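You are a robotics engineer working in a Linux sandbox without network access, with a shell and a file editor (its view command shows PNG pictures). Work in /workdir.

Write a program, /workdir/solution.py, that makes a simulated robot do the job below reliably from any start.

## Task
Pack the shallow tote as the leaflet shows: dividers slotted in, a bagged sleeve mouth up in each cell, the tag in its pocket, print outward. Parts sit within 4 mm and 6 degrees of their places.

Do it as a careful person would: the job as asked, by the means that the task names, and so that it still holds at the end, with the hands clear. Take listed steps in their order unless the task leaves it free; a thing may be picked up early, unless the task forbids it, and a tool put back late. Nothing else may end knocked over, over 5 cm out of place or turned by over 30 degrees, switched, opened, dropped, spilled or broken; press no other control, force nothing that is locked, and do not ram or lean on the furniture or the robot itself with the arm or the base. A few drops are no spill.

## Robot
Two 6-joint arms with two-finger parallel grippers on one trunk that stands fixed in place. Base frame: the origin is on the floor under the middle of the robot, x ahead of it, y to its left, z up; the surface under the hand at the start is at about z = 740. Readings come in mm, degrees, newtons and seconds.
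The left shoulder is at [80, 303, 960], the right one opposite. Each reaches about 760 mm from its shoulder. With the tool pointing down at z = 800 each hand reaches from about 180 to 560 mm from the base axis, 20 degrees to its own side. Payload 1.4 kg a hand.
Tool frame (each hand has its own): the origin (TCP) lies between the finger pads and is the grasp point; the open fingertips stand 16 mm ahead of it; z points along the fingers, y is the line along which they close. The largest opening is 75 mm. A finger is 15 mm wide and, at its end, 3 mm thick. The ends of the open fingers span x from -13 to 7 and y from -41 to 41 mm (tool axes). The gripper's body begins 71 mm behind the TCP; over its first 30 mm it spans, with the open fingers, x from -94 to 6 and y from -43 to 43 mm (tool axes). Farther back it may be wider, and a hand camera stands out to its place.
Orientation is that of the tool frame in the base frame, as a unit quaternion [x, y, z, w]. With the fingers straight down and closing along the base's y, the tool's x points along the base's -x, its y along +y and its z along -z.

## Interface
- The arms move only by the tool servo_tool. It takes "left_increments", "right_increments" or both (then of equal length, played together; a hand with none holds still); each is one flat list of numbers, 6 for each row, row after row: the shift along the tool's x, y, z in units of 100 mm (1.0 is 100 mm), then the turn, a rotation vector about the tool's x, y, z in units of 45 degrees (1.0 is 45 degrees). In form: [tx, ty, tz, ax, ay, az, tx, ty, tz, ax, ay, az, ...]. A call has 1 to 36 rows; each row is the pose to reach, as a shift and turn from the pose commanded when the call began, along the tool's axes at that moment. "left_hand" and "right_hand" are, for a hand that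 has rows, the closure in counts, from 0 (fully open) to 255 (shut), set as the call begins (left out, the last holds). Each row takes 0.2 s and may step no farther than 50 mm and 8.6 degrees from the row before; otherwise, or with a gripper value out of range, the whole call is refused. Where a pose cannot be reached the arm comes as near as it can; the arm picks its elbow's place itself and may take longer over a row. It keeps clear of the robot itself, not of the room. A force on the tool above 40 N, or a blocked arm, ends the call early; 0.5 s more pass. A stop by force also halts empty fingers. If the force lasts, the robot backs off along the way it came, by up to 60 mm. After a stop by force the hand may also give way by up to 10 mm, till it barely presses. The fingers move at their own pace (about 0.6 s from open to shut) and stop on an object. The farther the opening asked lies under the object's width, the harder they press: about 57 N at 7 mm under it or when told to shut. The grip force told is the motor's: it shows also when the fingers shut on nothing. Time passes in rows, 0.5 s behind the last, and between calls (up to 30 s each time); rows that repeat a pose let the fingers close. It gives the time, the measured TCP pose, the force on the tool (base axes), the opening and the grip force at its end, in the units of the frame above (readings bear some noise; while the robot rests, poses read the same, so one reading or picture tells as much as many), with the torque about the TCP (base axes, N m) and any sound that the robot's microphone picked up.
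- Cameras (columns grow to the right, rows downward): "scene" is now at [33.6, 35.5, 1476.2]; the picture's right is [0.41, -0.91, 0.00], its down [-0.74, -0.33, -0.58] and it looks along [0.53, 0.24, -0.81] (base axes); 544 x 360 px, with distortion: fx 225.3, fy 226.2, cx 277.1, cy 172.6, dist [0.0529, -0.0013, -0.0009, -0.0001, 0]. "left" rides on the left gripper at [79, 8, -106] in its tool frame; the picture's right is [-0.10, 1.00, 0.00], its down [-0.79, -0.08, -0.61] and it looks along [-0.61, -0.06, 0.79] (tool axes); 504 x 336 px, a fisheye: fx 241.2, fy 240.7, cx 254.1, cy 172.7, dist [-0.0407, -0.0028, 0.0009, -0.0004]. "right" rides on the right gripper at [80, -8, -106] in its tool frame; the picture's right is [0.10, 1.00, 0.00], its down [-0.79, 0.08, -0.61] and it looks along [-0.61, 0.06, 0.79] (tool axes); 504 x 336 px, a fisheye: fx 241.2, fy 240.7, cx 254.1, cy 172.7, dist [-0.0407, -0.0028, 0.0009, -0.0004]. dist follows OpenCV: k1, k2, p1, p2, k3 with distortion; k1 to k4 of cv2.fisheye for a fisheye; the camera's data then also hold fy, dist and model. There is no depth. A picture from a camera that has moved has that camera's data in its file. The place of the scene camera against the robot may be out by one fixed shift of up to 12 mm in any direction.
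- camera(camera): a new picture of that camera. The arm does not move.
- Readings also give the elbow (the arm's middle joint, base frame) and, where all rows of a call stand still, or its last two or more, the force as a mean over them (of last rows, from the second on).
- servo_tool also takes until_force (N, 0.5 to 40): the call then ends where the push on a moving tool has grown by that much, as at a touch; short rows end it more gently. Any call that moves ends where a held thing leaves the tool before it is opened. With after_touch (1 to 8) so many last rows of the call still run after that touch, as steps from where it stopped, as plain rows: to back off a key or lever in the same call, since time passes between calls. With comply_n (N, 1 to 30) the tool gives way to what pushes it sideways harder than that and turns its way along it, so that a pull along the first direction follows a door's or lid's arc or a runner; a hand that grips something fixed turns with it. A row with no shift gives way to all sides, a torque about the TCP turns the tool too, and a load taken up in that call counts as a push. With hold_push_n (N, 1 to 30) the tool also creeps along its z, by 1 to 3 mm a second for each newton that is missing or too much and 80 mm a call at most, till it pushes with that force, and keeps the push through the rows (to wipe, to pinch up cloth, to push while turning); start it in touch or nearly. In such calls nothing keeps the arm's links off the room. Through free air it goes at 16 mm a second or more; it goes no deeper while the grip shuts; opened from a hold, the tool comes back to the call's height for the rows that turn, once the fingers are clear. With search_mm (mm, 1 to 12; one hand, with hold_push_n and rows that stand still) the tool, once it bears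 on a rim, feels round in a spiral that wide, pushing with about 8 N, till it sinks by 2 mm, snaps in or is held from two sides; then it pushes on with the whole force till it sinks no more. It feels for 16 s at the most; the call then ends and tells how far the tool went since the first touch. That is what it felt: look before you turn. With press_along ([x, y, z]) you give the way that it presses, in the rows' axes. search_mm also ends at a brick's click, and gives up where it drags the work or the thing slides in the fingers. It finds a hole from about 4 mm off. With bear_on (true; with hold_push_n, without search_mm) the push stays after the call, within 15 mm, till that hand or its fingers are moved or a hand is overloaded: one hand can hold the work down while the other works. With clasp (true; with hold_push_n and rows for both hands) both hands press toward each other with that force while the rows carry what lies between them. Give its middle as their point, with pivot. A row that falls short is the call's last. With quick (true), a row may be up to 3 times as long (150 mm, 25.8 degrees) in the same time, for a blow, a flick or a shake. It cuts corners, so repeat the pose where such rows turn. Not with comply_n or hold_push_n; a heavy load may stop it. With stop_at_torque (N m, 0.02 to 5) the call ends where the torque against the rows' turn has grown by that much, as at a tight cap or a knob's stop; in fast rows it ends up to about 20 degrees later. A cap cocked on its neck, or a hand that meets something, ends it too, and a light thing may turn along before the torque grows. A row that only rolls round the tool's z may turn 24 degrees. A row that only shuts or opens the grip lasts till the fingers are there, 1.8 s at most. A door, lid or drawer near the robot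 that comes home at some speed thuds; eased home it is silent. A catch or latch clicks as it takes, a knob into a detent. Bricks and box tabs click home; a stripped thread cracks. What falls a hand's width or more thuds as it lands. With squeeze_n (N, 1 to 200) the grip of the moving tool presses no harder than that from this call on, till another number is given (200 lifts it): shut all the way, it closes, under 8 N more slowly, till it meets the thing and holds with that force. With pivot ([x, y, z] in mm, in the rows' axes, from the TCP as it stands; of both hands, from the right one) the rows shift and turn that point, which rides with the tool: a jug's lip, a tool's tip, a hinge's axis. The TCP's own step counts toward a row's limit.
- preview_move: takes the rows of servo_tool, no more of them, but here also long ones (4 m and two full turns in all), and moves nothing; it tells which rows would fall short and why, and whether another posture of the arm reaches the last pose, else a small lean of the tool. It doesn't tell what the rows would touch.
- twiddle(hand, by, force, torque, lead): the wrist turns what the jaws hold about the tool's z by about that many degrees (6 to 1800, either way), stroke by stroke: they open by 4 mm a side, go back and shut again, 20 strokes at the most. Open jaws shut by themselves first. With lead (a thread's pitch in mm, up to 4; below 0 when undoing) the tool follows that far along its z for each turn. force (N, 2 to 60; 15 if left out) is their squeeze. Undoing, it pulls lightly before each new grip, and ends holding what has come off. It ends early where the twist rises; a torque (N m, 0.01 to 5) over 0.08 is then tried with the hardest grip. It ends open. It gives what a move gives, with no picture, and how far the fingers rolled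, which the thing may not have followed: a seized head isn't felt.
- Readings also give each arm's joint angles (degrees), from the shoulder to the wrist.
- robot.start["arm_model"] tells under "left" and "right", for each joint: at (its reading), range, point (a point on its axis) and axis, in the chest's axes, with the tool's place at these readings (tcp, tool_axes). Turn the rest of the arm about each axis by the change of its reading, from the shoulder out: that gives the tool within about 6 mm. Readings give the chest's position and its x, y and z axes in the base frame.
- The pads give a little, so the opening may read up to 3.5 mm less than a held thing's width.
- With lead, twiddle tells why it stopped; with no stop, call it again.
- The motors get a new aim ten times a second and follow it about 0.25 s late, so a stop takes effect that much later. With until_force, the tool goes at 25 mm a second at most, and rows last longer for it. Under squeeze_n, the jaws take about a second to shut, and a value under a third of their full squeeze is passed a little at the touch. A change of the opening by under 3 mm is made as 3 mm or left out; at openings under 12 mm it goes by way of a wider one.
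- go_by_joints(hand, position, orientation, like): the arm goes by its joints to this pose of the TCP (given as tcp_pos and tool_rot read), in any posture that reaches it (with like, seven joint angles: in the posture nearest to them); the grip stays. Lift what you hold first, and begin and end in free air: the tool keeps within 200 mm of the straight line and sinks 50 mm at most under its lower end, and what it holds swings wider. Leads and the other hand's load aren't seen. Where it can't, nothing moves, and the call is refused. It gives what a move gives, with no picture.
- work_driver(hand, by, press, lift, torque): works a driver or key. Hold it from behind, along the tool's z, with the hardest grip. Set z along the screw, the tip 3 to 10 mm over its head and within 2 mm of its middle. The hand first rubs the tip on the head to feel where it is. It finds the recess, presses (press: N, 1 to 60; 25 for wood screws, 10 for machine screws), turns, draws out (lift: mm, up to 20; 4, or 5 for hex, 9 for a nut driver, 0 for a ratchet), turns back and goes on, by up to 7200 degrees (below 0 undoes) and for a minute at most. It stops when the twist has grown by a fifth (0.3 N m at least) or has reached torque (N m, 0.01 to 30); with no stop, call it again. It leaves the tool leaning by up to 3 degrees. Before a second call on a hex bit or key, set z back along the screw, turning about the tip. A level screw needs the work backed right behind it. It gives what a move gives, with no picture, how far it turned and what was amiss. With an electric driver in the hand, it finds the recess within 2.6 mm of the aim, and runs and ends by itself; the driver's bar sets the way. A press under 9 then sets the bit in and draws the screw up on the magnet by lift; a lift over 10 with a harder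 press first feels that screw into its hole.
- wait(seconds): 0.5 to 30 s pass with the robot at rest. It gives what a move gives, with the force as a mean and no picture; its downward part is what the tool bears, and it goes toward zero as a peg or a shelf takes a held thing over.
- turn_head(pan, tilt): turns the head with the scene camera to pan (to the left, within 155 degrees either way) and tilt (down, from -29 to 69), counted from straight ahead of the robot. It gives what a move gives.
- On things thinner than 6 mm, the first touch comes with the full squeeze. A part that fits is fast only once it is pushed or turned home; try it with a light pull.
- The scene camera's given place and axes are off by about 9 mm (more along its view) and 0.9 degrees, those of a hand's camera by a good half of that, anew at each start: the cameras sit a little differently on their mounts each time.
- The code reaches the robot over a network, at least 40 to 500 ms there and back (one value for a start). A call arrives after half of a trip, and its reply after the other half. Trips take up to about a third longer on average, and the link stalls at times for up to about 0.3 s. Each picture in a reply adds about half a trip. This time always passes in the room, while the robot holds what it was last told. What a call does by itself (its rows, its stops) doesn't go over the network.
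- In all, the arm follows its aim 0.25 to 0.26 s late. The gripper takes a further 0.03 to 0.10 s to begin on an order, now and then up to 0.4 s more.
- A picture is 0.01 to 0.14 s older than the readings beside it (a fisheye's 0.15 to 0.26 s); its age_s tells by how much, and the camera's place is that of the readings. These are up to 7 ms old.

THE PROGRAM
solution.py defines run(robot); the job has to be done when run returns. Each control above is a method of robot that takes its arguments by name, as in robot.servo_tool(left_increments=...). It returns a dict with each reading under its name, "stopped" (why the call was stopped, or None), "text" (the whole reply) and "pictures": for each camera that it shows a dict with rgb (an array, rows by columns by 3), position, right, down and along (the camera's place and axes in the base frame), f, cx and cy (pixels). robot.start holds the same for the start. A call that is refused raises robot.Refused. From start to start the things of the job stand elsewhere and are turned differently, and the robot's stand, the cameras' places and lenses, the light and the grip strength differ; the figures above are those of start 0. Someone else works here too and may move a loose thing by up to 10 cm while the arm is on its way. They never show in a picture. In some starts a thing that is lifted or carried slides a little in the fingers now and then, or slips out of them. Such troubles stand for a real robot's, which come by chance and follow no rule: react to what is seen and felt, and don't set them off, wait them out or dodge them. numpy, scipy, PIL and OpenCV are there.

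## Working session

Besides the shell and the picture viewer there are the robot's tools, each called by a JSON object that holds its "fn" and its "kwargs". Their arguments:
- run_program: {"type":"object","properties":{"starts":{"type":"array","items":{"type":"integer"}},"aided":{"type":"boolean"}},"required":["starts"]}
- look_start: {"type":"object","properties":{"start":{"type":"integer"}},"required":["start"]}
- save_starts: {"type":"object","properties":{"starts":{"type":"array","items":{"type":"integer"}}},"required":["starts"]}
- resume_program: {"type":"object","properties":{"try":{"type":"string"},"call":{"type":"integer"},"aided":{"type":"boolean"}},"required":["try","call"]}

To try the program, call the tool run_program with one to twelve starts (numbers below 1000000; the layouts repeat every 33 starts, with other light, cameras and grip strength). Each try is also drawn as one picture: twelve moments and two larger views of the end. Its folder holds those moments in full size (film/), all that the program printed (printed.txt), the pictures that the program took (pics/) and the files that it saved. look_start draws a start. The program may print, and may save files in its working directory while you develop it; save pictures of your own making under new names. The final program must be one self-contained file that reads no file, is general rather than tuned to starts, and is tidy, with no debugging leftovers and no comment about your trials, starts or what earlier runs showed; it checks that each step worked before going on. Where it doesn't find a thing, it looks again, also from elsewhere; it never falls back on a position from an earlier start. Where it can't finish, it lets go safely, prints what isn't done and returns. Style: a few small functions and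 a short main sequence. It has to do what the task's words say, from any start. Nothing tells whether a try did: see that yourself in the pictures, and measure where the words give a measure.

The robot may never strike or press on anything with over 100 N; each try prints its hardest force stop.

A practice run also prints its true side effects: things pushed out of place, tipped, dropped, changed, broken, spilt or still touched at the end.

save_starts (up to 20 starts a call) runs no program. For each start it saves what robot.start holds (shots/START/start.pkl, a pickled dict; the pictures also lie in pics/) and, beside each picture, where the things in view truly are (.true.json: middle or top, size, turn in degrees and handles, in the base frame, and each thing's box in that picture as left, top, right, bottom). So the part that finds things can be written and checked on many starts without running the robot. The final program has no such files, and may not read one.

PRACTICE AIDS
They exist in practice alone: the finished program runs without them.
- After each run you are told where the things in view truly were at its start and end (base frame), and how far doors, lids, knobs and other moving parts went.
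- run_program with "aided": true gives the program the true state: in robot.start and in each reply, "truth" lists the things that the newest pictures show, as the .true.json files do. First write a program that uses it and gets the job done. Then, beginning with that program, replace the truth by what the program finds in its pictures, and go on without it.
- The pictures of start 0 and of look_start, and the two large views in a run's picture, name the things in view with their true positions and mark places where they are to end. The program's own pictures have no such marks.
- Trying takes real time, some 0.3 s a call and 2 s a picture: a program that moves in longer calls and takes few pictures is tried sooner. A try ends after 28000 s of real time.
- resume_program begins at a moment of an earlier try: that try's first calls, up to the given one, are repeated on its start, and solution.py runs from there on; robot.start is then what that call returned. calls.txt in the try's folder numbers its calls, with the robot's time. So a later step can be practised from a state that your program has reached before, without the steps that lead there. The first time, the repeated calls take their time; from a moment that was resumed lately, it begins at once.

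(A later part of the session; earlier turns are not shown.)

```bash
cd /workdir; cat src/i_job.py
```

```text
# ---------------------------------------------------------------- watching a part

STANDING_SLEEVE, SEATED_SLEEVE = [8., 8., 1.5, .5, .5, .01], [3., 3., .5, .2, .2, .01]
SEATED_FLAT = [1.5, 1., 2., 1., 1., .5]


def watch(bench, cameras):
    """Sees the tote and then the part with each of these cameras, of which the last has the best view. Tells if it did."""
    shots = [bench.look(camera) for camera in cameras]
    bench.find('tote', shots)
    if bench.holder:
        bench.belief.loosen('part', SLIDE)
    return any([bench.see(shot, 'part', shot is shots[-1]) for shot in shots[::-1]])


def misplacement(bench, pose):
    """How far the two ends of the part lie from where they would in this pose in the tote, along its axes."""
    ends = np.outer([-.5, .5], [0. if bench.tracked is SLEEVE else bench.tracked.size[X], 0., 0.])
    return abs(apply(inv(bench.tote @ pose) @ bench.part, ends) - ends).max(0)


def settle(bench, pose, tolerance, lift=0.):
    """Brings the held part to this pose in the tote, coming down anew by lift, until the hand's camera sees it there."""
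    for slack in np.linspace(1., 2., 7):
        bench.find('tote', [bench.look(bench.holder)])
        if (misplacement(bench, pose) / slack < tolerance).all():
            break
        bench.carry([shift(z=lift) @ pose, pose] if lift else [pose], learn=.8 if lift else .5)


def check_seated(bench, seat, cameras):
    """Makes sure that the part that was let go sits in its seat."""
    part = bench.tracked
    bench.track(part, 'tote', seat, SEATED_SLEEVE if part is SLEEVE else SEATED_FLAT)
    if not watch(bench, cameras):
        raise Trouble(f'the {part.name} is not seen in its seat')
    bench.busy, miss = False, misplacement(bench, seat)
    if norm(miss) > 2.8 if part is SLEEVE else (miss > [6., 3.5, 4.]).any():
        bench.stray = inv(bench.tote) @ bench.part
        raise Trouble(f'the {part.name} is not in the middle of its seat')


# ---------------------------------------------------------------- the dividers and the tag

def take_flat(bench, hand, part, grasp):
    arm, (source, pose) = bench.arms[hand], flat_source(bench, part)
    arm.set_opening(FLAT_OPENING)
    bench.travel(hand, shift(z=45.) @ bench.belief.pose(source) @ pose @ grasp)
    bench.find(source, [bench.look(hand)])
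    standing = bench.belief.pose(source) @ pose
    arm.move([shift(z=28.) @ standing @ grasp])
    arm.reach(standing @ grasp, 2.5)
    bench.close_on(hand, part, standing, grasp)
    bench.in_stand = [other for other in bench.in_stand if other is not part]
    arm.rise(40.)


def slot_in(bench, seat):
    """Sets one end of the divider against its wall, lowers the other end and slides the divider home."""
    length, _, height = bench.tracked.size
    end = np.sign(bench.grasp[X, 3])
    corner = shift(end * length / 2, 0., -height)

    def entering(along, above_floor, rise):
        return seat @ corner @ shift(end * along, 0., above_floor) @ turn(Y, end * np.degrees(rise / length)) @ inv(corner)

    above_rim, below_rim = RIM - FLOOR + 5., RIM - FLOOR - 5.
    bench.carry([entering(-6., above_rim, 16.)])
    settle(bench, entering(-6., above_rim, 16.), [2.5, 2., 3.])
    bench.carry([entering(-6., below_rim, 16.), entering(4., below_rim, 16.), entering(4., below_rim, 0.)], 4., learn=0.)
    settle(bench, entering(0., below_rim, 0.), [10., 1.6, 10.])
    bench.carry([entering(1., below_rim - 12., 0.), entering(0., -4., 0.)], 5., learn=0.)


def slide_into_pocket(bench, seat):
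    """Sets the tag's foot against the tote's rim and slides it down the wall."""
    bench.carry([shift(0., -6., RIM - 5.) @ seat])
    settle(bench, shift(0., -6., RIM - 5.) @ seat, [1.5, 2., 3.])
    bench.carry([shift(0., -6., RIM - 14.) @ seat, shift(0., 2.5, RIM - 14.) @ seat, shift(0., 2., RIM - 26.) @ seat], 4., learn=0.)
    bench.carry([shift(z=-4.) @ seat], 5., learn=0.)


def insert_flat(bench, seat):
    """Puts the held divider or tag in its seat, with the other cameras looking on, and lets go of it there."""
    hand, part, over_seat = bench.holder, bench.tracked, shift(z=RIM + 16.) @ seat
    bench.travel(hand, bench.tote @ over_seat @ bench.grasp)
    bench.find('tote', [bench.look(hand)])
    helped = look_across(bench, OTHER[hand], bench.tote @ shift(z=15.) @ seat, [bench.tote @ seat @ bench.grasp])
    cameras = [hand, 'scene'] + [OTHER[hand]] * helped
    for aside in (0., -3., 3.):
        watch(bench, cameras)
        if part is TAG:
            slide_into_pocket(bench, seat @ shift(aside))
        else:
            slot_in(bench, seat)
        watch(bench, cameras)
        if (misplacement(bench, seat) < [8., 4.5, 8.]).all():
            bench.release(55.)
            return check_seated(bench, seat, cameras[::2] if helped else cameras)
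        bench.carry([shift(z=30.) @ inv(bench.tote) @ bench.part, over_seat], learn=0.)
        bench.belief.loosen('part', 2. * SLIDE, keep=.5)
    raise Trouble(f'the {part.name} does not go into its seat')


def place_flat(bench):
    if not bench.holder:
        way = ranked_ways(bench)[0]
        take_flat(bench, way.hand, bench.todo[0].part, way.grasp)
    insert_flat(bench, ranked_ways(bench)[0].seat)


# ---------------------------------------------------------------- the sleeves

def sight_sleeve(bench, shot, pick):
    """The pose to pick a sleeve at, as seen in a picture from near by."""
    if is_upright(pick.pose):
        seen, standing = bench.see(shot, 'part'), shift(*(bench.part - pick.pose)[:3, 3]) @ pick.pose
    else:
        score, standing = bench.match(shot, pick.pose)
        seen = score > LEAST_MATCH
    bench.known = bench.loose + [standing] * seen
    if not seen:
        bench.missed.append(pick.pose[:2, 3])
        bench.busy, bench.stray = bench.stray is not None, None
        raise Trouble('a sleeve is not where it was')
    if bench.stray is not None:
        bench.stray = inv(bench.tote) @ standing
    if clearance(standing @ pick.grasp, pick.opening, bench.blocks()) < pick.least_gap - 1.5:
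        raise Trouble('there is no room for the fingers round a sleeve')
    return standing


def take_sleeve(bench, pick):
    arm = bench.arms[pick.hand]
    arm.set_opening(pick.opening)
    bench.travel(pick.hand, shift(z=60.) @ pick.pose @ pick.grasp)
    shot = bench.look(pick.hand)
    if gap_to(bench.tote, TOTE_HALF, pick.pose[None, :3, 3])[0] < 90.:
        bench.see(shot, 'tote', lenient=False)
    bench.loose = [pose for pose in bench.loose if pose is not pick.sleeve]
    bench.track(SLEEVE, None, pick.pose, STANDING_SLEEVE)
    standing = sight_sleeve(bench, shot, pick)
    arm.reach(shift(z=22.) @ standing @ pick.grasp, 5.)
    if not hidden(bench.blocks(), apply(arm.tool, HAND_CAMERA), apply(standing, outline([15., 15.]))).all():
        standing = sight_sleeve(bench, bench.look(pick.hand), pick)
    bench.known = list(bench.loose)
    arm.reach(standing @ pick.grasp, 2.5)
    bench.close_on(pick.hand, SLEEVE, standing, pick.grasp)


def park_sleeve(bench, sleeves, totes):
    """Moves one of these sleeves to a free place within easy reach. One that has fallen over is turned toward upright."""
    for sleeve in sleeves:
        for pick in table_picks(bench, sleeve):
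            if place := parking_place(bench, pick, totes):
                take_sleeve(bench, pick)
                set_down(bench, place)
                return is_upright(sleeve) or inspect(bench, place.sleeve)
    raise Trouble('no sleeve can be moved to a better place')


def set_down(bench, place):
    hand, standing = bench.holder, place.pose @ bench.grasp
    bench.travel(hand, shift(z=30.) @ standing)
    bench.arms[hand].move([shift(z=4.) @ standing, shift(z=-3.) @ standing], learn=0.)
    bench.release(45.)
    bench.loose.append(place.sleeve)
    bench.busy = False


def set_in_cell(bench, seat):
    """Sets the held sleeve on the middle of its cell's floor and lets go of it there."""
    hand, on_floor = bench.holder, shift(z=-1.) @ seat
    bench.travel(hand, bench.tote @ shift(z=RIM + 8.) @ seat @ bench.grasp)
    watch(bench, [hand])
    bench.carry([shift(z=RIM - 8.) @ seat, shift(z=7.) @ seat], learn=.8)
    watch(bench, [hand])
    bench.carry([shift(z=9.) @ seat, on_floor], learn=.8)
    settle(bench, on_floor, [1.1, 1.1, 2.4], lift=10.)
    bench.release(55.)
    check_seated(bench, seat, [hand])


def fetch_sleeve(bench):
    """Takes a sleeve for the next cell, first moving it to a better place or standing it up if need be."""
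    for _ in range(4):
        if pick := direct_pick(bench):
            return take_sleeve(bench, pick)
        park_sleeve(bench, next_sleeves(bench), bench.tote[None])
    raise Trouble('no sleeve is within reach')


def place_sleeve(bench):
    if not bench.holder:
        fetch_sleeve(bench)
    set_in_cell(bench, ranked_ways(bench)[0].seat)


def check_sleeves(bench, tolerance):
    """Looks at the sleeves in the tote from above, and makes one that has shifted the next step."""
    steps = [step for step in bench.placed if step.part is SLEEVE]
    for x in sorted({step.seat[X, 3] for step in steps}):
        shot = look_down_on(bench, apply(bench.tote, [x, 0., FLOOR + SLEEVE_HEIGHT]))
        for step in (step for step in steps if step.seat[X, 3] == x):
            bench.placed = [other for other in bench.placed if other is not step]
            bench.track(SLEEVE, 'tote', step.seat, SEATED_SLEEVE)
            if bench.see(shot, 'part') and norm(misplacement(bench, step.seat)) > tolerance:
                bench.stray = inv(bench.tote) @ bench.part
                return bench.todo.insert(0, step)
            bench.placed.append(step)


# ---------------------------------------------------------------- the tote

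def drag_tote(bench, drag):
    arm = bench.arms[drag.hand]
    arm.set_opening(WALL_OPENING)
    bench.travel(drag.hand, shift(z=50.) @ bench.tote @ drag.grip)
    bench.find('tote', [bench.look(drag.hand)])
    arm.move([shift(z=30.) @ bench.tote @ drag.grip])
    arm.reach(bench.tote @ drag.grip, 3.5)
    arm.grip("tote's rim", 12.)
    try:
        arm.move(drag.totes[1:] @ drag.grip, 16., learn=0.)
    finally:
        tote = arm.tool @ inv(drag.grip)
        bench.belief.reset('tote', [*tote[:2, 3], angle_of(*tote[:2, X])], [4., 4., 2.])
        arm.set_opening(WALL_OPENING)
    arm.rise(50.)
    bench.find('tote', [bench.look(drag.hand)])


def bring_within_reach(bench):
    """Drags the tote, after clearing its way, until the next step can be done."""
    for count in range(10):
        if in_reach(bench, 0, bench.tote[None], ENOUGH_ROOM)[0] and not hemmed_in(bench):
            return
        if count == 0 and bench.placed:
            survey(bench)
        drag = plan_drag(bench)
        in_the_way = [sleeve for sleeve, hit in zip(bench.loose, sleeves_in_the_way(bench, drag.whole_path).any(0)) if hit]
        if in_the_way:
            park_sleeve(bench, in_the_way, drag.whole_path)
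        else:
            drag_tote(bench, drag)
    raise Trouble('the tote cannot be brought within reach')


# ---------------------------------------------------------------- the job

def recover(bench):
    """Looks for a part that has gone missing, and at the whole table afresh."""
    if bench.holder and not bench.arms[bench.holder].gripping:
        bench.belief.track(None, bench.part, [1.] * 6)
        bench.holder = None
    survey(bench)
    if bench.busy and not bench.holder:
        find_stray(bench)
        bench.busy = False
        survey(bench)
    for sleeve in bench.loose if bench.tracked is SLEEVE and not bench.holder else ():
        if known_sleeve(bench, middle_of(sleeve)) is None:
            inspect(bench, sleeve)


def next_step(bench):
    """Puts the next part in its place. The sleeves are checked before and after the tag goes in."""
    if bench.todo:
        bring_within_reach(bench)
    if not bench.holder and all(step.part is TAG for step in bench.todo):
        check_sleeves(bench, 2.7 if bench.todo else 3.6)
    if bench.todo:
        bring_within_reach(bench)
        (place_sleeve if bench.todo[0].part is SLEEVE else place_flat)(bench)
        bench.placed.append(bench.todo.pop(0))
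        return True


def persist(bench, action):
    """Does something, starting over from what is seen whenever it goes wrong."""
    for attempt in range(8):
        try:
            for hand in HANDS:
                bench.belief.loosen((hand, 'offset'), [.25 * attempt] * 6)
            if attempt:
                recover(bench)
            return action(bench)
        except (Trouble, ValueError) as trouble:
            reason = trouble
    raise Trouble(reason)


def let_go(bench):
    """Lowers what a hand still holds until it touches, opens the hand, and takes both arms away."""
    if bench.holder:
        arm = bench.arms[bench.holder]
        with suppress(Trouble):
            lowered = shift(z=TABLE + bench.tracked.size[Z] - bench.part[Z, 3]) @ arm.aim
            arm.servo(straight(arm.aim, lowered, SLOW), until_force=10.)
        with suppress(Trouble):
            bench.release(60.)
    for _ in range(3):
        with suppress(Trouble):
            return bench.rest()


def run(robot):
    bench = Bench(robot)
    calibrate(bench)
    try:
        persist(bench, survey)
        for _ in range(len(STEPS) + 10):
            if not persist(bench, next_step):
                break
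    except Trouble as trouble:
        print(f'Stopped: {trouble}.')
    let_go(bench)
    if bench.todo:
        print('Not in place:', ', '.join(step.part.name for step in bench.todo))
```

```bash
cd /workdir; cat src/a_geo.py src/b_models.py
```

```text
import copy
from collections import namedtuple
from contextlib import suppress
from functools import partial

import cv2
import numpy as np
from scipy.sparse import coo_matrix
from scipy.sparse.csgraph import dijkstra
from scipy.spatial import cKDTree
from scipy.spatial.transform import Rotation

# Lengths are in mm and angles in degrees. Poses are 4 x 4 matrices, or arrays of them.
TABLE = 740.
HANDS = ('right', 'left')
OTHER = {'right': 'left', 'left': 'right'}
SIDE = {'right': -1., 'left': 1.}
X, Y, Z = 0, 1, 2


# ---------------------------------------------------------------- geometry

def shift(x=0., y=0., z=0.):
    offset = np.stack(np.broadcast_arrays(x, y, z), -1)
    pose = np.tile(np.eye(4), offset.shape[:-1] + (1, 1))
    pose[..., :3, 3] = offset
    return pose


def turn(axis, angle):
    angle = np.radians(angle)
    i, j = (axis + 1) % 3, (axis + 2) % 3
    pose = np.tile(np.eye(4), np.shape(angle) + (1, 1))
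    pose[..., i, i] = pose[..., j, j] = np.cos(angle)
    pose[..., j, i], pose[..., i, j] = np.sin(angle), -np.sin(angle)
    return pose


def on_table(place):
    """Pose of a thing that stands at (x, y, yaw)."""
    place = np.asarray(place, float)
    return shift(place[..., 0], place[..., 1], TABLE) @ turn(Z, place[..., 2])


def downward(yaw=0., lean=0.):
    """A tool that points down and leans toward the heading yaw, its camera trailing."""
    return turn(Z, yaw) @ turn(Y, 180. - np.asarray(lean, float))


def twist(vector):
    """Pose from a shift and a rotation vector."""
    vector = np.asarray(vector, float)
    pose = shift(vector[..., X], vector[..., Y], vector[..., Z])
    pose[..., :3, :3] = Rotation.from_rotvec(np.radians(vector[..., 3:])).as_matrix()
    return pose


def untwist(pose):
    rotation = Rotation.from_matrix(pose[..., :3, :3]).as_rotvec(degrees=True)
    return np.concatenate([pose[..., :3, 3], rotation], -1)


def apply(pose, points):
    return np.asarray(points, float) @ np.swapaxes(pose[..., :3, :3], -1, -2) + (
        pose[..., None, :3, 3] if pose.ndim > 2 else pose[:3, 3])


def angle_of(x, y):
    return np.degrees(np.arctan2(y, x))


def wrap(angle):
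    return (angle + 180.) % 360. - 180.


def grid(*axes):
    return np.stack(np.meshgrid(*axes, indexing='ij'), -1).reshape(-1, len(axes)).astype(float)


def slope(function, at, step=.01):
    """Value and Jacobian of a function that maps rows to rows."""
    values = function(at + step * np.eye(len(at) + 1, len(at), -1))
    return values[0], (values[1:] - values[0]).T / step


def unit(vectors):
    return vectors / (norm(vectors, axis=-1, keepdims=True) + 1e-9)


inv, norm = np.linalg.inv, np.linalg.norm


# ---------------------------------------------------------------- arm kinematics

UPPER_ARM, FOREARM, FOREARM_BEND, WRIST = 264., 252.2, 13.76, 74.
WRIST_TO_TCP, HAND_CAMERA = np.array([44., 0., 166.3]), np.array([79., 0., -106.])
JOINT_LOW = np.array([-110., -88., 2., -88., -88., -118.])
JOINT_HIGH = np.array([110., 118., 175., 88., 88., 118.])
DECK_LOW, DECK_HIGH = np.array([-90., -440., 800.]), np.array([160., 440., 870.])
GRIPPER_CORNERS = np.array([[-94., 69., -63.], [-94., -69., -63.], [7., 64., -60.], [7., -64., -60.], [86., 0., -116.]])
CORNER_RADII = np.array([0., 0., 0., 0., 20.])


def arm_base(hand):
    return np.array([60., 300. * SIDE[hand], 960.])


def nearer_hand(point):
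    return 'left' if point[Y] > 0. else 'right'


def arm_frames(hand, joints):
    """Poses of the shoulder, the elbow, the two wrist joints and the tool."""
    swing, raised, bent, pitch, side, roll = np.moveaxis(joints, -1, 0)
    shoulder = shift(*arm_base(hand)) @ turn(Z, swing) @ shift(20.) @ turn(Y, raised)
    elbow = shoulder @ shift(z=UPPER_ARM) @ turn(Y, bent - FOREARM_BEND)
    wrist = elbow @ shift(z=FOREARM) @ turn(Y, pitch + FOREARM_BEND)
    flange = wrist @ shift(z=WRIST) @ turn(X, -side) @ turn(Z, -roll)
    return shoulder, elbow, wrist, flange, flange @ shift(*WRIST_TO_TCP)


def forward(hand, joints):
    return arm_frames(hand, joints)[-1]


def inverse(hand, tool):
    """Joint angles for a tool pose, and the room left to the nearest limit (in about mm)."""
    flange = tool[..., :3, 3] - tool[..., :3, :3] @ WRIST_TO_TCP - arm_base(hand)
    swing = angle_of(flange[..., X], flange[..., Y])
    axes = turn(Z, -swing) @ tool
    pitch = angle_of(-axes[..., Z, Z], -axes[..., X, Z])
    side = np.degrees(np.arcsin(np.clip(axes[..., Y, Z], -1, 1)))
    roll = angle_of(axes[..., Y, Y], -axes[..., Y, X])
    out = norm(flange[..., :2], axis=-1) - 20. + WRIST * np.sin(np.radians(pitch))
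    up = flange[..., Z] + WRIST * np.cos(np.radians(pitch))
    span = np.hypot(out, up)
    bend = np.arccos(np.clip((span ** 2 - UPPER_ARM ** 2 - FOREARM ** 2) / (2 * UPPER_ARM * FOREARM), -1, 1))
    raised = angle_of(up, out) - angle_of(UPPER_ARM + FOREARM * np.cos(bend), FOREARM * np.sin(bend))
    bent = np.degrees(bend) + FOREARM_BEND
    joints = np.stack([swing, raised, bent, 180. + pitch - raised - bent, side, roll], -1)
    limits = 2.5 * np.minimum(joints - JOINT_LOW, JOINT_HIGH - joints).min(-1)
    return joints, np.minimum(np.minimum(UPPER_ARM + FOREARM - span, out - 150.), limits)


def room(hand, tool):
    """The room to the arm's limits, and between its gripper and the deck that the arms stand on."""
    deck = (abs(apply(tool, GRIPPER_CORNERS)) - DECK_HIGH).max(-1) - CORNER_RADII
    return np.minimum(inverse(hand, tool)[1], deck.min(-1))


def gravity_torques(hand, joints):
    """Relative load of the arm's weight on each joint."""
    def height(angles):
        _, elbow, wrist, _, tool = arm_frames(hand, angles)
        return 1.5 * elbow[..., Z, 3] + 1.2 * wrist[..., Z, 3] + (tool @ shift(-44., 0., -110.))[..., Z, 3]
    return -slope(height, joints)[1] * np.degrees(.001)


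# ---------------------------------------------------------------- the things of the job
# The tote's frame is on the table under its middle, with the pocket toward -y.
# A flat part's frame is in the middle of its top edge, x along it, and a tag's print faces -y.
# A sleeve's frame is in the middle of its mouth.

TOTE_HALF, TOTE_INSIDE, TOTE_WALL = np.array([150., 100.]), np.array([138., 88.]), np.array([147.5, 97.])
RIM, FLOOR, FOOT = 60., 4., 5.
STAND_HALF, STAND_TOP = np.array([152.5, 95.]), 8.
SLEEVE_RADIUS, SLEEVE_HEIGHT = 24., 30.


def blueness(rgb):
    return rgb[..., 2] - rgb[..., 0]


def is_blue(rgb):
    return 100. * (blueness(rgb) > .5 * (rgb[..., 2] + 10.))


def solid_blue(rgb):
    """The blue parts of a picture, with the lettering on them filled in."""
    return cv2.morphologyEx(is_blue(rgb), cv2.MORPH_CLOSE, np.ones((11, 11), np.uint8))


def yellowness(rgb):
    return np.minimum(rgb[..., 0], rgb[..., 1]) - rgb[..., 2]


def greenness(rgb):
    return np.maximum(2. * (rgb[..., 1] - np.maximum(rgb[..., 0], rgb[..., 2])), -8.)


def whiteness(rgb):
    return rgb[..., 0] - .4 * rgb[..., 2]


def brightness(rgb):
    return (rgb[..., 0] + rgb[..., 1]) / 2.


def sheen(rgb):
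    return 2.2 * brightness(rgb)


def not_black(rgb):
    return np.minimum(rgb.max(-1), 130.)


# edges(eye) gives rows of point, direction, and the side on which the feature is higher.
Model = namedtuple('Model', 'edges feature rough_feature least_share', defaults=[.5])


def segment(start, end, high_side, spacing=5.):
    start, end = np.array(start, float), np.array(end, float)
    count = max(5, int(norm(end - start) / spacing))
    points = start + (end - start) * (np.arange(count)[:, None] + .5) / count
    return np.hstack([points, np.tile(np.r_[unit(end - start), high_side], (count, 1))])


def rectangle(half, z, spacing=5.):
    """The four sides of a level rectangle, in the order +x, -x, +y, -y."""
    x, y = half
    return ([segment([s * x, -y, z], [s * x, y, z], [-s, 0, 0], spacing) for s in (1, -1)]
            + [segment([-x, s * y, z], [x, s * y, z], [0, -s, 0], spacing) for s in (1, -1)])


def placed(pose, edges):
    return np.hstack([apply(pose, edges[:, :3]), edges[:, 3:6] @ pose[:3, :3].T, edges[:, 6:] @ pose[:3, :3].T])


def inverted(edges):
    return edges * np.repeat([1., 1., -1.], 3)


def box_outline(eye, middle, half, spacing=3.):
    edges = []
    for along in (X, Y, Z):
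        i, j = (along + 1) % 3, (along + 2) % 3
        for si, sj in grid((-1, 1), (-1, 1)):
            if (si * (eye[i] - middle[i]) > half[i]) != (sj * (eye[j] - middle[j]) > half[j]):
                corner = np.zeros(3)
                corner[[i, j]] = si * half[i], sj * half[j]
                reach = np.eye(3)[along] * half[along]
                edges.append(segment(middle + corner - reach, middle + corner + reach, -unit(corner), spacing))
    return np.vstack(edges)


def tote_edges(eye):
    """The tote's outline: the rim of the far walls and the foot of the near ones."""
    sides = zip(rectangle(TOTE_HALF, RIM), rectangle(TOTE_HALF - 1., FOOT))
    edges = np.vstack([foot if (rim[0, :3] - eye) @ rim[0, 6:] > 2. else rim for rim, foot in sides])
    at_pocket = (abs(edges[:, X]) < 52.) & (abs(edges[:, Y]) > 95.) & (edges[:, Y] * eye[Y] > -4000.)
    return edges[~at_pocket]


TOTE_MODEL = Model(tote_edges, blueness, solid_blue)
INNER_RIM_MODEL = Model(lambda eye: inverted(np.vstack(rectangle(TOTE_INSIDE, RIM, 7.))), blueness, blueness)


def bright_faces(eye, size):
    """The edges of a flat part's top, and of the end that faces the eye."""
    x, y, height = size * [.5, .5, 1.]
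    end = np.sign(eye[X])
    edges = [segment([-x, s * y, 0.], [x, s * y, 0.], [0, -s, 0]) for s in (1, -1)]
    edges.append(segment([-end * x, -y, 0.], [-end * x, y, 0.], [end, 0, 0])[1:4])
    if abs(eye[X]) > x + .2 * abs(eye[Y]) + 10.:
        edges += [segment([end * x, s * y, -2.], [end * x, s * y, 4. - height], [0, -s, 0], 4.) for s in (1, -1)]
    return np.vstack(edges)


def stand_model(flats):
    """The dark plate, and the bright edges of the flat parts in it."""
    def edges(eye):
        plate = box_outline(eye, np.array([0., 0., STAND_TOP / 2]), np.r_[STAND_HALF, STAND_TOP / 2], 5.)
        return np.vstack([inverted(plate)] + [placed(flat.clip, bright_faces(apply(inv(flat.clip), eye), flat.size)) for flat in flats])
    return Model(edges, brightness, brightness)


def flat_model(size, feature):
    half = np.array(size) / 2
    return Model(lambda eye: box_outline(eye, half * [0, 0, -1], half), feature, feature)


def sleeve_edges(eye):
    """Both edges of the bright ring at a sleeve's mouth, and the near half of its foot."""
    out, along = np.moveaxis(turn(Z, np.arange(0., 360., 5.))[:, :3, :2], -1, 0)
    mouth = np.hstack([out * (SLEEVE_RADIUS - .3), along, -out])
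    bore = np.hstack([out * (SLEEVE_RADIUS - 2.3), along, out])
    foot = placed(shift(z=-SLEEVE_HEIGHT), mouth)
    return np.vstack([mouth, bore, foot[out @ eye > SLEEVE_RADIUS + 10.]])


def sleeve_lines(eye):
    """Rows of point, direction and weight for the lines that a sleeve shows from any side. Where it is plain, they count against it."""
    out, along, up = np.moveaxis(turn(Z, np.arange(0., 360., 6.))[:, :3, :3], -1, 0)
    facing, mouth, foot = (out @ eye - SLEEVE_RADIUS) / norm(eye), eye[Z] > 8., eye[Z] < -8. - SLEEVE_HEIGHT

    def ring(radius, depth, weight, direction=along):
        return np.c_[radius * out - depth * up, direction, weight * np.ones(len(out))]

    at_mouth = [ring(23.8, 0., mouth | (facing > 0.)), ring(21.7, 0., mouth), ring(16., 0., -.4 * mouth)]
    at_foot = [ring(radius, SLEEVE_HEIGHT, weight) for radius, weight in ((23.8, foot | (facing > 0.)), (19.5, -.6 * foot), (16., foot))]
    side = [ring(24., depth, .5 * (facing > .3) + 1.5 * (abs(facing) < .05), up) for depth in (6., 12., 18., 24.)]
    lines = np.vstack(at_mouth + at_foot + side)
    return lines[lines[:, 6] != 0.]


def strip_edges(eye):
    """The green strip on the face of the tag that is turned to the eye, unless it is seen edge on."""
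    strip = placed(shift(0., 1.5 * np.sign(eye[Y]), -7.5) @ turn(X, 90.), np.vstack(rectangle([37., 7.5], 0., 3.)))
    return strip if abs(unit(eye)[Y]) > .25 else strip[:0]


SLEEVE_MODEL = Model(sleeve_edges, sheen, sheen, .33)
TAG_TOP_MODEL = Model(lambda eye: np.vstack(rectangle([37., 1.5], 0., 2.)), whiteness, whiteness, .6)


def finger_model(opening):
    front = np.array([[6.9, 2.43, 14.], [6.9, 5.3, -2.], [6.9, 7.49, -14.], [6.9, 14.18, -30.], [6.9, 24.54, -55.]])
    back = np.array([[-4.73, 0., 13.], [-12.22, 0., 5.], [-19.92, 0., -5.], [-29.33, 0., -20.], [-42.48, 0., -40.]])
    one = np.vstack([segment(line[i], line[i + 1], [0, side, 0]) for line, side in ((front, 1), (back, -1)) for i in range(4)]
                    + [segment([5.15, .9, 16.], [5.15, 2.1, 16.], [0, 0, 1])])
    one[:, Y] += opening / 2
    return Model(lambda eye: np.vstack([one, one * np.tile([1, -1, 1], 3)]), not_black, not_black, .3)


def box_points(low, high):
    return grid(*np.linspace(low, high, 5).T)


def gripper_hulls(opening):
    """Point sets in the tool's frame whose hulls cover the gripper in a picture."""
    tip = np.array([[7, 0, 16], [7, 3, 16], [-5, 3, 14], [-5, 0, 14], [7, 0, -14], [7, 8, -14], [-26, 0, -14], [-26, 8, -14]])
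    root = np.vstack([tip[4:], [[7, 0, -70], [7, 30, -60], [-65, 0, -70], [-65, 30, -70]]])
    fingers = [(part + [0, opening / 2, 0]) * [1, s, 1] for part in (tip, root) for s in (1, -1)]
    return fingers + [box_points([-94, -45, -110], [7, 45, -70])]


def grasps(offsets, height, leans, flips=(0., 180.)):
    """Tool poses in a part's frame."""
    flip, offset, lean = grid(flips, offsets, leans).T
    return turn(Z, flip) @ shift(-offset, 0., height) @ downward(0., lean)


# turns: how a part may be turned in its seat; clip: where it stands in the stand.
Part = namedtuple('Part', 'name size models grasps turns clip')
LEANS = (0., 9., 17., 25.)
LONG = Part('long divider', np.array([274., 4., 40.]), [flat_model([274., 4., 40.], yellowness)],
            grasps([35.], -4., LEANS), (0., 180.), shift(2.5, 72., 48.))
CROSSES = [Part('cross divider', np.array([174., 4., 40.]), [flat_model([174., 4., 40.], whiteness)],
                grasps([32., 50.], -4., LEANS), (0., 180.), shift(52.5, y, 48.)) for y in (24., -24., -72.)]
TAG = Part('tag', np.array([74., 3., 70.]), [TAG_TOP_MODEL, Model(strip_edges, greenness, greenness)],
           grasps([0.], 1., LEANS), (0.,), shift(-112.5, -35., 78.) @ turn(Z, -90.))
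SLEEVE = Part('sleeve', np.array([2 * SLEEVE_RADIUS, 2 * SLEEVE_RADIUS, SLEEVE_HEIGHT]), [SLEEVE_MODEL],
              grasps([0.], 2., (-17., *LEANS), [0.]), grid([0., 180.], [-30., -15., 0., 15., 30.]).sum(1), None)


def side_grasps(*leans):
    """Grasps across a sleeve: a lean of 0 comes from beyond its mouth, one of 180 from beyond its foot."""
    height = np.clip(28. * np.cos(np.radians(leans)), -17., 17.) - SLEEVE_HEIGHT / 2
    return shift(-6. * np.sign(leans), 0., height) @ downward(0., leans)


TABLE_GRASPS = np.vstack([SLEEVE.grasps, side_grasps(35., 44., 51.)])
FALLEN_GRASPS = side_grasps(-129., -110., -90., -65., -39., -20., 20., 35., 51., 70., 90., 115., 141.)

Step = namedtuple('Step', 'part seat')
STEPS = ([Step(LONG, shift(z=FLOOR + 40.))]
         + [Step(cross, shift(x, 0., FLOOR + 40.) @ turn(Z, 90.)) for cross, x in zip(CROSSES, (0., -69., 69.))]
         + [Step(SLEEVE, shift(x, y, FLOOR + SLEEVE_HEIGHT)) for y in (44.5, -44.5) for x in (-104., -34.5, 34.5, 104.)]
         + [Step(TAG, shift(0., -102.2, 80.))])


def upright_sleeve(spot):
    return shift(*spot[:2], TABLE + SLEEVE_HEIGHT)


def tipped_sleeve(spot, heading, tilt):
    """The pose of a sleeve that rests on the table with its mouth tipped toward a heading."""
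    height = SLEEVE_RADIUS * np.sin(np.radians(tilt)) + SLEEVE_HEIGHT / 2 * abs(np.cos(np.radians(tilt)))
    return shift(*spot[:2], TABLE + height) @ turn(Z, heading) @ turn(Y, tilt) @ shift(z=SLEEVE_HEIGHT / 2)


def resting_poses(spot):
    """A sleeve upright, upside down, and on its side toward all headings."""
    return tipped_sleeve(spot, *np.vstack([grid([0.], [0., 180.]), grid(np.arange(0., 360., 10.), [90.])]).T)


def middle_of(sleeve):
    return apply(sleeve, [0., 0., -SLEEVE_HEIGHT / 2])


def is_upright(sleeve):
    return sleeve[..., Z, Z] > .97
```

```bash
cd /workdir; cat src/c_vision.py src/d_arm.py
```

```text
# ---------------------------------------------------------------- pictures

def sample(image, pixels):
    flat = np.asarray(pixels, np.float32).reshape(len(pixels), -1, 2)
    values = cv2.remap(image, flat[..., 0], flat[..., 1], cv2.INTER_LINEAR)
    return values.reshape(pixels.shape[:-1] + image.shape[2:])


def blur(image, sigma):
    return cv2.GaussianBlur(np.asarray(image, np.float32), (0, 0), sigma)


class Shot:
    """A picture, with the camera's pose as the robot reads it."""

    def __init__(self, camera, picture):
        self.camera, self.picture = camera, picture
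        self.rgb = picture['rgb'].astype(np.float32)
        self.told = shift(*picture['position'])
        self.told[:3, :3] = Rotation.from_matrix(np.array([picture[k] for k in ('right', 'down', 'along')]).T).as_matrix()
        rows, columns = np.indices(self.rgb.shape[:2])
        self.clear = np.zeros(rows.shape, np.float32)
        self.clear[2:-2, 2:-2] = 1.
        if picture['model'] == 'fisheye':
            self.clear *= np.hypot(columns - picture['cx'], rows - picture['cy']) < columns.max() / 2 - 5

    def project(self, points):
        """Pixels of points in the camera's frame."""
        lens, k = self.picture, self.picture['dist']
        radius = np.maximum(norm(points[..., :2], axis=-1), 1e-9)
        if lens['model'] == 'fisheye':
            angle = np.arctan2(radius, points[..., Z])
            scale = angle * np.polyval([k[3], k[2], k[1], k[0], 1.], np.minimum(angle, 1.3) ** 2) / radius
            x, y = points[..., X] * scale, points[..., Y] * scale
        else:
            depth = np.maximum(points[..., Z], radius / 3)
            a, b = points[..., X] / depth, points[..., Y] / depth
            square = a * a + b * b
            scale = np.polyval([k[4], k[1], k[0], 1.], square)
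            x = a * scale + 2 * k[2] * a * b + k[3] * (square + 2 * a * a)
            y = b * scale + 2 * k[3] * a * b + k[2] * (square + 2 * b * b)
        return np.stack([lens['cx'] + lens['f'] * x, lens['cy'] + lens['fy'] * y], -1)

    def without(self, hulls):
        """The clear part of the picture, less the hulls of point sets in the camera's frame."""
        covered = np.zeros(self.clear.shape, np.uint8)
        for points in hulls:
            points = points[points[:, Z] > 5.]
            if len(points) > 2:
                cv2.fillConvexPoly(covered, cv2.convexHull(self.project(points).round().astype(np.int32)), 1)
        return self.clear * (1 - cv2.dilate(covered, np.ones((5, 5), np.uint8)))


# ---------------------------------------------------------------- fitting a model's edges to a picture

Fit = namedtuple('Fit', 'offset spread surprise found share even_share')
EDGE_CONTRAST = 7.


def edge_pixels(shot, pose, edges):
    """Pixels of edge points, and the normals there that point to the high side."""
    pixels, ahead, high = (shot.project(apply(pose, edges[:, :3] + step)) for step in (0., edges[:, 3:6], edges[:, 6:]))
    normals = unit(ahead - pixels)[:, ::-1] * [-1, 1]
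    return pixels, normals * np.sign(((high - pixels) * normals).sum(1, keepdims=True))


def edge_peaks(image, clear, pixels, normals, reach):
    """Strength and exact place of the rising edges that cross each normal, in steps of half a pixel."""
    steps = np.arange(-2 * reach - 3, 2 * reach + 4) / 2
    places = pixels[:, None] + normals[:, None] * steps[:, None]
    along = normals[:, None, ::-1] * [-1, 1]
    before, middle, after = (sample(image, places + k * along) for k in (-1, 0, 1))
    level = (before + middle + after) / 3
    rise = level[:, 4:] - level[:, :-4]
    low, peak, high = rise[:, :-2], rise[:, 1:-1], rise[:, 2:]
    good = (peak >= low) & (peak > high) & (peak > 1.5 * abs(after - before)[:, 3:-3]) & (peak > EDGE_CONTRAST)
    good &= sample(clear, places)[:, 3:-3] > .99
    return peak * good, steps[3:-3] + .25 * (low - high) / np.minimum(low - 2 * peak + high, -1e-6)


def best_trial(strength, jacobian, spread, gate):
    """Breeds random offsets, and tells how far the one that lays the most model points on edges moves them."""
    count = strength.shape[1]
    hits = cv2.dilate(np.minimum(strength / (4 * EDGE_CONTRAST), 1.), np.ones((1, 1 + 2 * int(.75 * gate)), np.uint8))
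    random, root = np.random.default_rng(0), np.linalg.cholesky(spread)
    axes = np.linalg.svd(jacobian @ root, full_matrices=False)[2] @ root.T
    trials = random.normal(size=(1500, 6)) * np.linspace(0., 1.5, 1500)[:, None] @ axes
    for _ in range(4):
        columns = np.clip(np.round(2 * trials @ jacobian.T).astype(int) + count // 2, 0, count - 1)
        merit = hits[np.arange(len(hits)), columns].sum(1) - .3 * (trials @ inv(spread) * trials).sum(1)
        best = trials[np.argsort(-merit)[:30]]
        steps = random.normal(size=(25, 30, 6)) * (random.random((25, 30, 6)) < .25) @ axes
        trials = np.vstack([best, *(best + steps)])
    return jacobian @ best[0]


def fit_edges(shot, model, pose, prior):
    """Refines a pose in the camera's frame, given the covariance of its error.

    The gate for a match narrows from pass to pass, while the search stays wide wherever nothing has matched yet.
    The even share is the lesser of the shares found of the edges along the model's x and of those across it.
    """
    fine, rough = blur(model.feature(shot.rgb), .6), blur(model.rough_feature(shot.rgb), 1.)
    offset, search, gate = np.zeros(6), prior, None
    for _ in range(10):
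        edges = model.edges(inv(pose @ twist(offset))[:3, 3])
        pixels, normals = edge_pixels(shot, pose @ twist(offset), edges)
        seen = sample(shot.clear, pixels) > .99 if len(edges) else np.zeros(0, bool)
        if seen.sum() < 10:
            return Fit(offset, prior, 0., 0, 0., 0.)
        points, pixels, normals = edges[seen, :3], pixels[seen], normals[seen]

        def across(offsets):
            return ((shot.project(apply(pose @ twist(offsets), points)) - pixels) * normals).sum(-1)

        jacobian = slope(across, offset)[1]
        doubt = np.sqrt((jacobian @ search * jacobian).sum(1))
        final = gate == 1.5
        gate = np.clip(.6 * gate if gate else np.percentile(doubt, 90), 1.5, 16.)
        reach = 2 if final else int(np.clip(max(3 * gate, 3.5 * np.percentile(doubt, 97)), 5, 48))
        strength, place = edge_peaks(rough if gate > 2.7 else fine, shot.clear, pixels, normals, reach)
        guess = np.zeros(len(points)) if final else best_trial(strength, jacobian, search, gate)
        merit = np.sqrt(strength) * np.maximum(1 - ((place - guess[:, None]) / gate) ** 2, 0.)
        found, target = merit.max(1) > 0, place[np.arange(len(points)), merit.argmax(1)]
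        miss = guess - target
        for _ in range(4):
            weight = found / (1 + (2 * miss / gate) ** 2) ** 2 / gate ** 2
            moved, jacobian = slope(across, offset)
            information = jacobian.T * weight @ jacobian * min(2., 200. / len(points))
            spread = inv(information + inv(prior))
            offset = offset - spread @ (jacobian.T * weight @ (moved - target) * min(2., 200. / len(points)) + inv(prior) @ offset)
            miss = across(offset) - target
        if final:
            break
        search = inv(jacobian.T * weight @ jacobian * 8. / len(points) + inv(prior))
    found &= abs(miss) < .8
    lengthwise = abs(edges[seen, 3]) > .7
    shares = [found[group].mean() for group in (lengthwise, ~lengthwise) if group.sum() >= 15]
    return Fit(offset, spread, np.sqrt(offset @ inv(prior) @ offset), found.sum(), found.mean(), min(shares + [found.mean()]))


# ---------------------------------------------------------------- what is believed of the arms and the things

LEAST_DOUBT = np.diag(np.repeat([.1, .02], 3) ** 2)
ARM_ERRORS = dict(offset=[1., 1.5, 1.5, 2., 2., 2.], sag=[.01, 1.5, 2., 3., 3., .01],
                  play=[.15, .15, .15, .2, .2, .2], mount=[3.5, 3.5, 7.5, .35, .35, .35])


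class Belief:
    """A Kalman filter over the errors of the arms and cameras and the places of the things."""

    def __init__(self, start):
        sigmas = {(hand, error): sigma for hand in HANDS for error, sigma in ARM_ERRORS.items()}
        sigmas.update(scene=[6., 6., 9., .8, .8, .8], tote=[1.] * 3, stand=[1.] * 3, part=[1.] * 6)
        ends = np.cumsum([len(sigma) for sigma in sigmas.values()])
        self.index = {key: slice(end - len(sigma), end) for (key, sigma), end in zip(sigmas.items(), ends)}
        self.mean, self.cov = np.zeros(ends[-1]), np.diag(np.concatenate(list(sigmas.values())) ** 2)
        self.mount = {hand: inv(tool_reading(start, hand)) @ Shot(hand, start['pictures'][hand]).told for hand in HANDS}
        self.joints = {hand: inverse(hand, tool_reading(start, hand))[0] for hand in HANDS}
        self.anchor, self.part = None, np.eye(4)

    def __getitem__(self, key):
        return self.mean[self.index[key]].copy()

    def loosen(self, key, sigma, keep=1.):
        """Adds doubt to some values, and keeps only a share of what was known of them."""
        where = self.index[key]
        self.mean[where] *= keep
        self.cov[where] *= keep
        self.cov[:, where] *= keep
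        self.cov[where, where] += np.diag(np.square(sigma))

    def reset(self, key, value, sigma):
        self.loosen(key, sigma, keep=0.)
        self.mean[self.index[key]] = value

    def track(self, anchor, pose, sigma):
        """Follows the part that lies at this pose in the frame of a hand or a thing."""
        self.anchor, self.part = anchor, pose
        self.reset('part', 0., sigma)

    def moved(self, hand, reading):
        joints = inverse(hand, reading)[0]
        keep = np.exp(-np.sqrt(norm(joints - self.joints[hand]) / 15.))
        self.loosen((hand, 'play'), np.sqrt(1 - keep ** 2) * np.array(ARM_ERRORS['play']), keep)
        self.joints[hand] = joints

    def joint_errors(self, hand, joints, state):
        offset, sag, play = (state[..., self.index[hand, error]] for error in ('offset', 'sag', 'play'))
        return offset + play + sag * gravity_torques(hand, joints)

    def pose(self, name, state=None):
        state = self.mean if state is None else state
        if name in HANDS:
            return forward(name, self.joints[name] + self.joint_errors(name, self.joints[name], state))
        if name == 'part':
            anchor = self.pose(self.anchor, state) if self.anchor else np.eye(4)
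            return anchor @ self.part @ twist(state[..., self.index[name]])
        return on_table(state[..., self.index[name]])

    def camera(self, shot, state=None):
        state = self.mean if state is None else state
        if shot.camera not in HANDS:
            return shot.told @ twist(state[..., self.index['scene']])
        return self.pose(shot.camera, state) @ self.mount[shot.camera] @ twist(state[..., self.index[shot.camera, 'mount']])

    def relative(self, shot, name):
        """A thing's pose in the camera's frame, and how it depends on the state."""
        def seen(state):
            return inv(self.camera(shot, state)) @ self.pose(name, state)
        pose = seen(self.mean)
        return pose, slope(lambda states: untwist(inv(pose) @ seen(states)), self.mean)[1]

    def fit(self, shot, name, model):
        pose, jacobian = self.relative(shot, name)
        return fit_edges(shot, model, pose, jacobian @ self.cov @ jacobian.T + LEAST_DOUBT)

    def observe(self, shot, name, model, evenness=.6, doubts=()):
        """Fits a model to the picture and takes a sound result in. Tells if it did.

        The further doubts are allowed for only where they lead to a clearly better fit.
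        """
        def worth(fit, most_surprise):
            return fit.found * (fit.share >= model.least_share and fit.even_share >= evenness * model.least_share
                                and fit.found >= 15 and fit.surprise < most_surprise)

        fit = self.fit(shot, name, model)
        found = worth(fit, 3.8)
        if doubts and (fit.share < .85 or not found):
            wider = copy.deepcopy(self)
            for key, sigma in doubts:
                wider.loosen(key, sigma)
            second = wider.fit(shot, name, model)
            if worth(second, 6. if second.share > .8 else 3.8) > 1.15 * found + 4.:
                self.cov, fit, found = wider.cov, second, second.found
        if not found:
            return False
        jacobian = self.relative(shot, name)[1]
        prior = jacobian @ self.cov @ jacobian.T + LEAST_DOUBT
        gain = self.cov @ jacobian.T @ inv(prior)
        self.mean = self.mean + gain @ fit.offset
        self.cov = self.cov - gain @ (prior - fit.spread) @ gain.T
        return True


def tool_reading(reply, hand):
    pose = shift(*reply[hand + '_tcp_pos'])
    pose[:3, :3] = Rotation.from_quat(reply[hand + '_tool_rot']).as_matrix()
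    return pose


# ---------------------------------------------------------------- moving an arm

FULL_OPENING = 75.
TRAVEL_HEIGHT = TABLE + 135.
FRICTION_LEAD = np.array([.2, .4, 0., 0., .25, .15])
FAST, SLOW = 35., 8.


def polar(hand, tool):
    """A tool pose as azimuth, radius, height, heading against the azimuth, bank and lean."""
    x, y, _ = tool[:3, 3] - arm_base(hand)
    heading, bank, pitch = Rotation.from_matrix((tool @ turn(Y, 180.))[:3, :3]).as_euler('ZXY', degrees=True)
    return np.array([angle_of(x, y), np.hypot(x, y), tool[Z, 3], wrap(heading - angle_of(x, y)), bank, -pitch])


def from_polar(hand, values):
    azimuth, radius, height, heading, bank, lean = np.moveaxis(np.asarray(values, float), -1, 0)
    return (shift(*arm_base(hand)[:2]) @ turn(Z, azimuth) @ shift(radius, 0., height)
            @ turn(Z, heading) @ turn(X, bank) @ downward(0., lean))


def within_reach(hand, values):
    """The pose, drawn toward the shoulder as far as it takes to reach it."""
    poses = from_polar(hand, values - np.arange(0., 90., 2.)[:, None] * np.eye(6)[1])
    return poses[np.minimum(room(hand, poses), 10.).argmax()]


def row_count(change, step):
    return int(np.ceil(max(norm(change[:3]) / step, norm(change[3:]) / min(step / 3, 7.), .01)))


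def straight(start, goal, step):
    change = untwist(inv(start) @ goal)
    return start @ twist(np.linspace(0., change, row_count(change, step) + 1)[1:])


def route(hand, start, goal, height=TRAVEL_HEIGHT):
    """Poses that lead up, round the shoulder at a safe height, and down to the goal."""
    ends = np.array([polar(hand, start), polar(hand, goal)])
    ends[:, 2] = np.maximum(ends[:, 2], height)
    change = ends[1] - ends[0]
    swing = abs(change[0]) * np.radians(ends[:, 1].max())
    count = row_count(np.r_[swing, change[1:3], change[0] + change[3], change[4:]], FAST)
    poses = [start]
    for pose in [within_reach(hand, values) for values in np.linspace(*ends, count + 1)] + [goal]:
        poses.extend(straight(poses[-1], pose, 1.2 * FAST))
    return np.array(poses[1:])


def rest_pose(hand):
    return from_polar(hand, [75. * SIDE[hand], 290., TABLE + 250., 0., 0., 10.])


class Trouble(Exception):
    """A step did not go as it should."""


class Arm:
    """Moves one arm to true poses, allowing for what is known of its errors."""

    def __init__(self, robot, belief, hand):
        self.robot, self.belief, self.hand = robot, belief, hand
        self.aim, self.gripping, self.stopped_at = tool_reading(robot.start, hand), False, 0.
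        self.read(robot.start)

    @property
    def tool(self):
        return self.belief.pose(self.hand)

    def read(self, reply):
        self.reading, self.opening = tool_reading(reply, self.hand), reply[self.hand + '_gripper_width']
        self.belief.moved(self.hand, self.reading)
        if self.gripping and self.opening < .7:
            self.gripping = False
            raise Trouble(f'what the {self.hand} hand held has slipped out')

    def as_read(self, pose):
        """The joint readings at which the tool truly has this pose."""
        joints = inverse(self.hand, pose)[0]
        return np.clip(joints - self.belief.joint_errors(self.hand, joints, self.belief.mean), JOINT_LOW + 1.5, JOINT_HIGH - 1.5)

    def servo(self, aims, **options):
        rows = (untwist(inv(self.aim) @ aims) / np.repeat([100., 45.], 3)).round(6)
        try:
            reply = self.robot.servo_tool(**{self.hand + '_increments': rows.ravel().tolist()}, **options)
        except self.robot.Refused as refusal:
            raise Trouble(f'a move was refused: {refusal}') from refusal
        stopped = reply['stopped'] or next((reply[key] for key in reply if 'out of reach' in key and rows.any()), None)
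        self.aim = tool_reading(reply, self.hand) if stopped else aims[-1]
        self.read(reply)
        if stopped:
            self.stopped_at = reply['clock']
            raise Trouble(f'the {self.hand} arm stopped: {stopped}')

    def follow(self, poses, learn=.5):
        """Goes through the poses. A share of what the arm falls short is made up in later moves: give 0 where it touches."""
        joints = np.array([self.belief.joints[self.hand]] + [self.as_read(pose) for pose in poses])
        leads = FRICTION_LEAD * np.clip(np.diff(joints, axis=0) / .15, -1., 1.)
        aims = [self.aim]
        for aim in forward(self.hand, joints[1:] + leads):
            aims.extend(straight(aims[-1], aim, 48.))
        aims = np.array(aims[1:] + 2 * aims[-1:])
        for first in range(0, len(aims), 36):
            self.servo(aims[first:first + 36])
        short = untwist(inv(forward(self.hand, joints[-1])) @ self.reading)
        self.aim = self.aim @ twist(short * min(learn, 4. / (norm(short) + 1e-9)))

    def move(self, goals, step=SLOW, learn=.5):
        """Goes in straight lines from goal to goal."""
        poses = [self.tool]
        for goal in goals:
            poses.extend(straight(poses[-1], goal, step))
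        self.follow(poses[1:], learn)

    def reach(self, goal, tolerance):
        """Goes straight to a pose in free air, and makes sure that it got there."""
        for _ in range(3):
            self.move([goal])
            miss = norm((self.tool - goal)[:3, 3])
            if miss < tolerance:
                return
        if miss > 2.5 * tolerance:
            raise Trouble(f'something is in the way of the {self.hand} hand')

    def rise(self, height):
        self.move([shift(z=height) @ self.tool], learn=0.)

    def set_opening(self, opening):
        self.gripping = False
        self.servo(self.aim[None], **{self.hand + '_hand': int(round(255 * (1 - opening / FULL_OPENING)))})

    def grip(self, name, width):
        """Shuts the fingers on something of this width, and opens them again if that is not what they meet."""
        before = self.opening
        self.set_opening(0.)
        if not max(width - 4., .8) < self.opening < width + 3.:
            self.set_opening(before)
            raise Trouble(f'the {name} was not gripped')
        self.gripping = True
```

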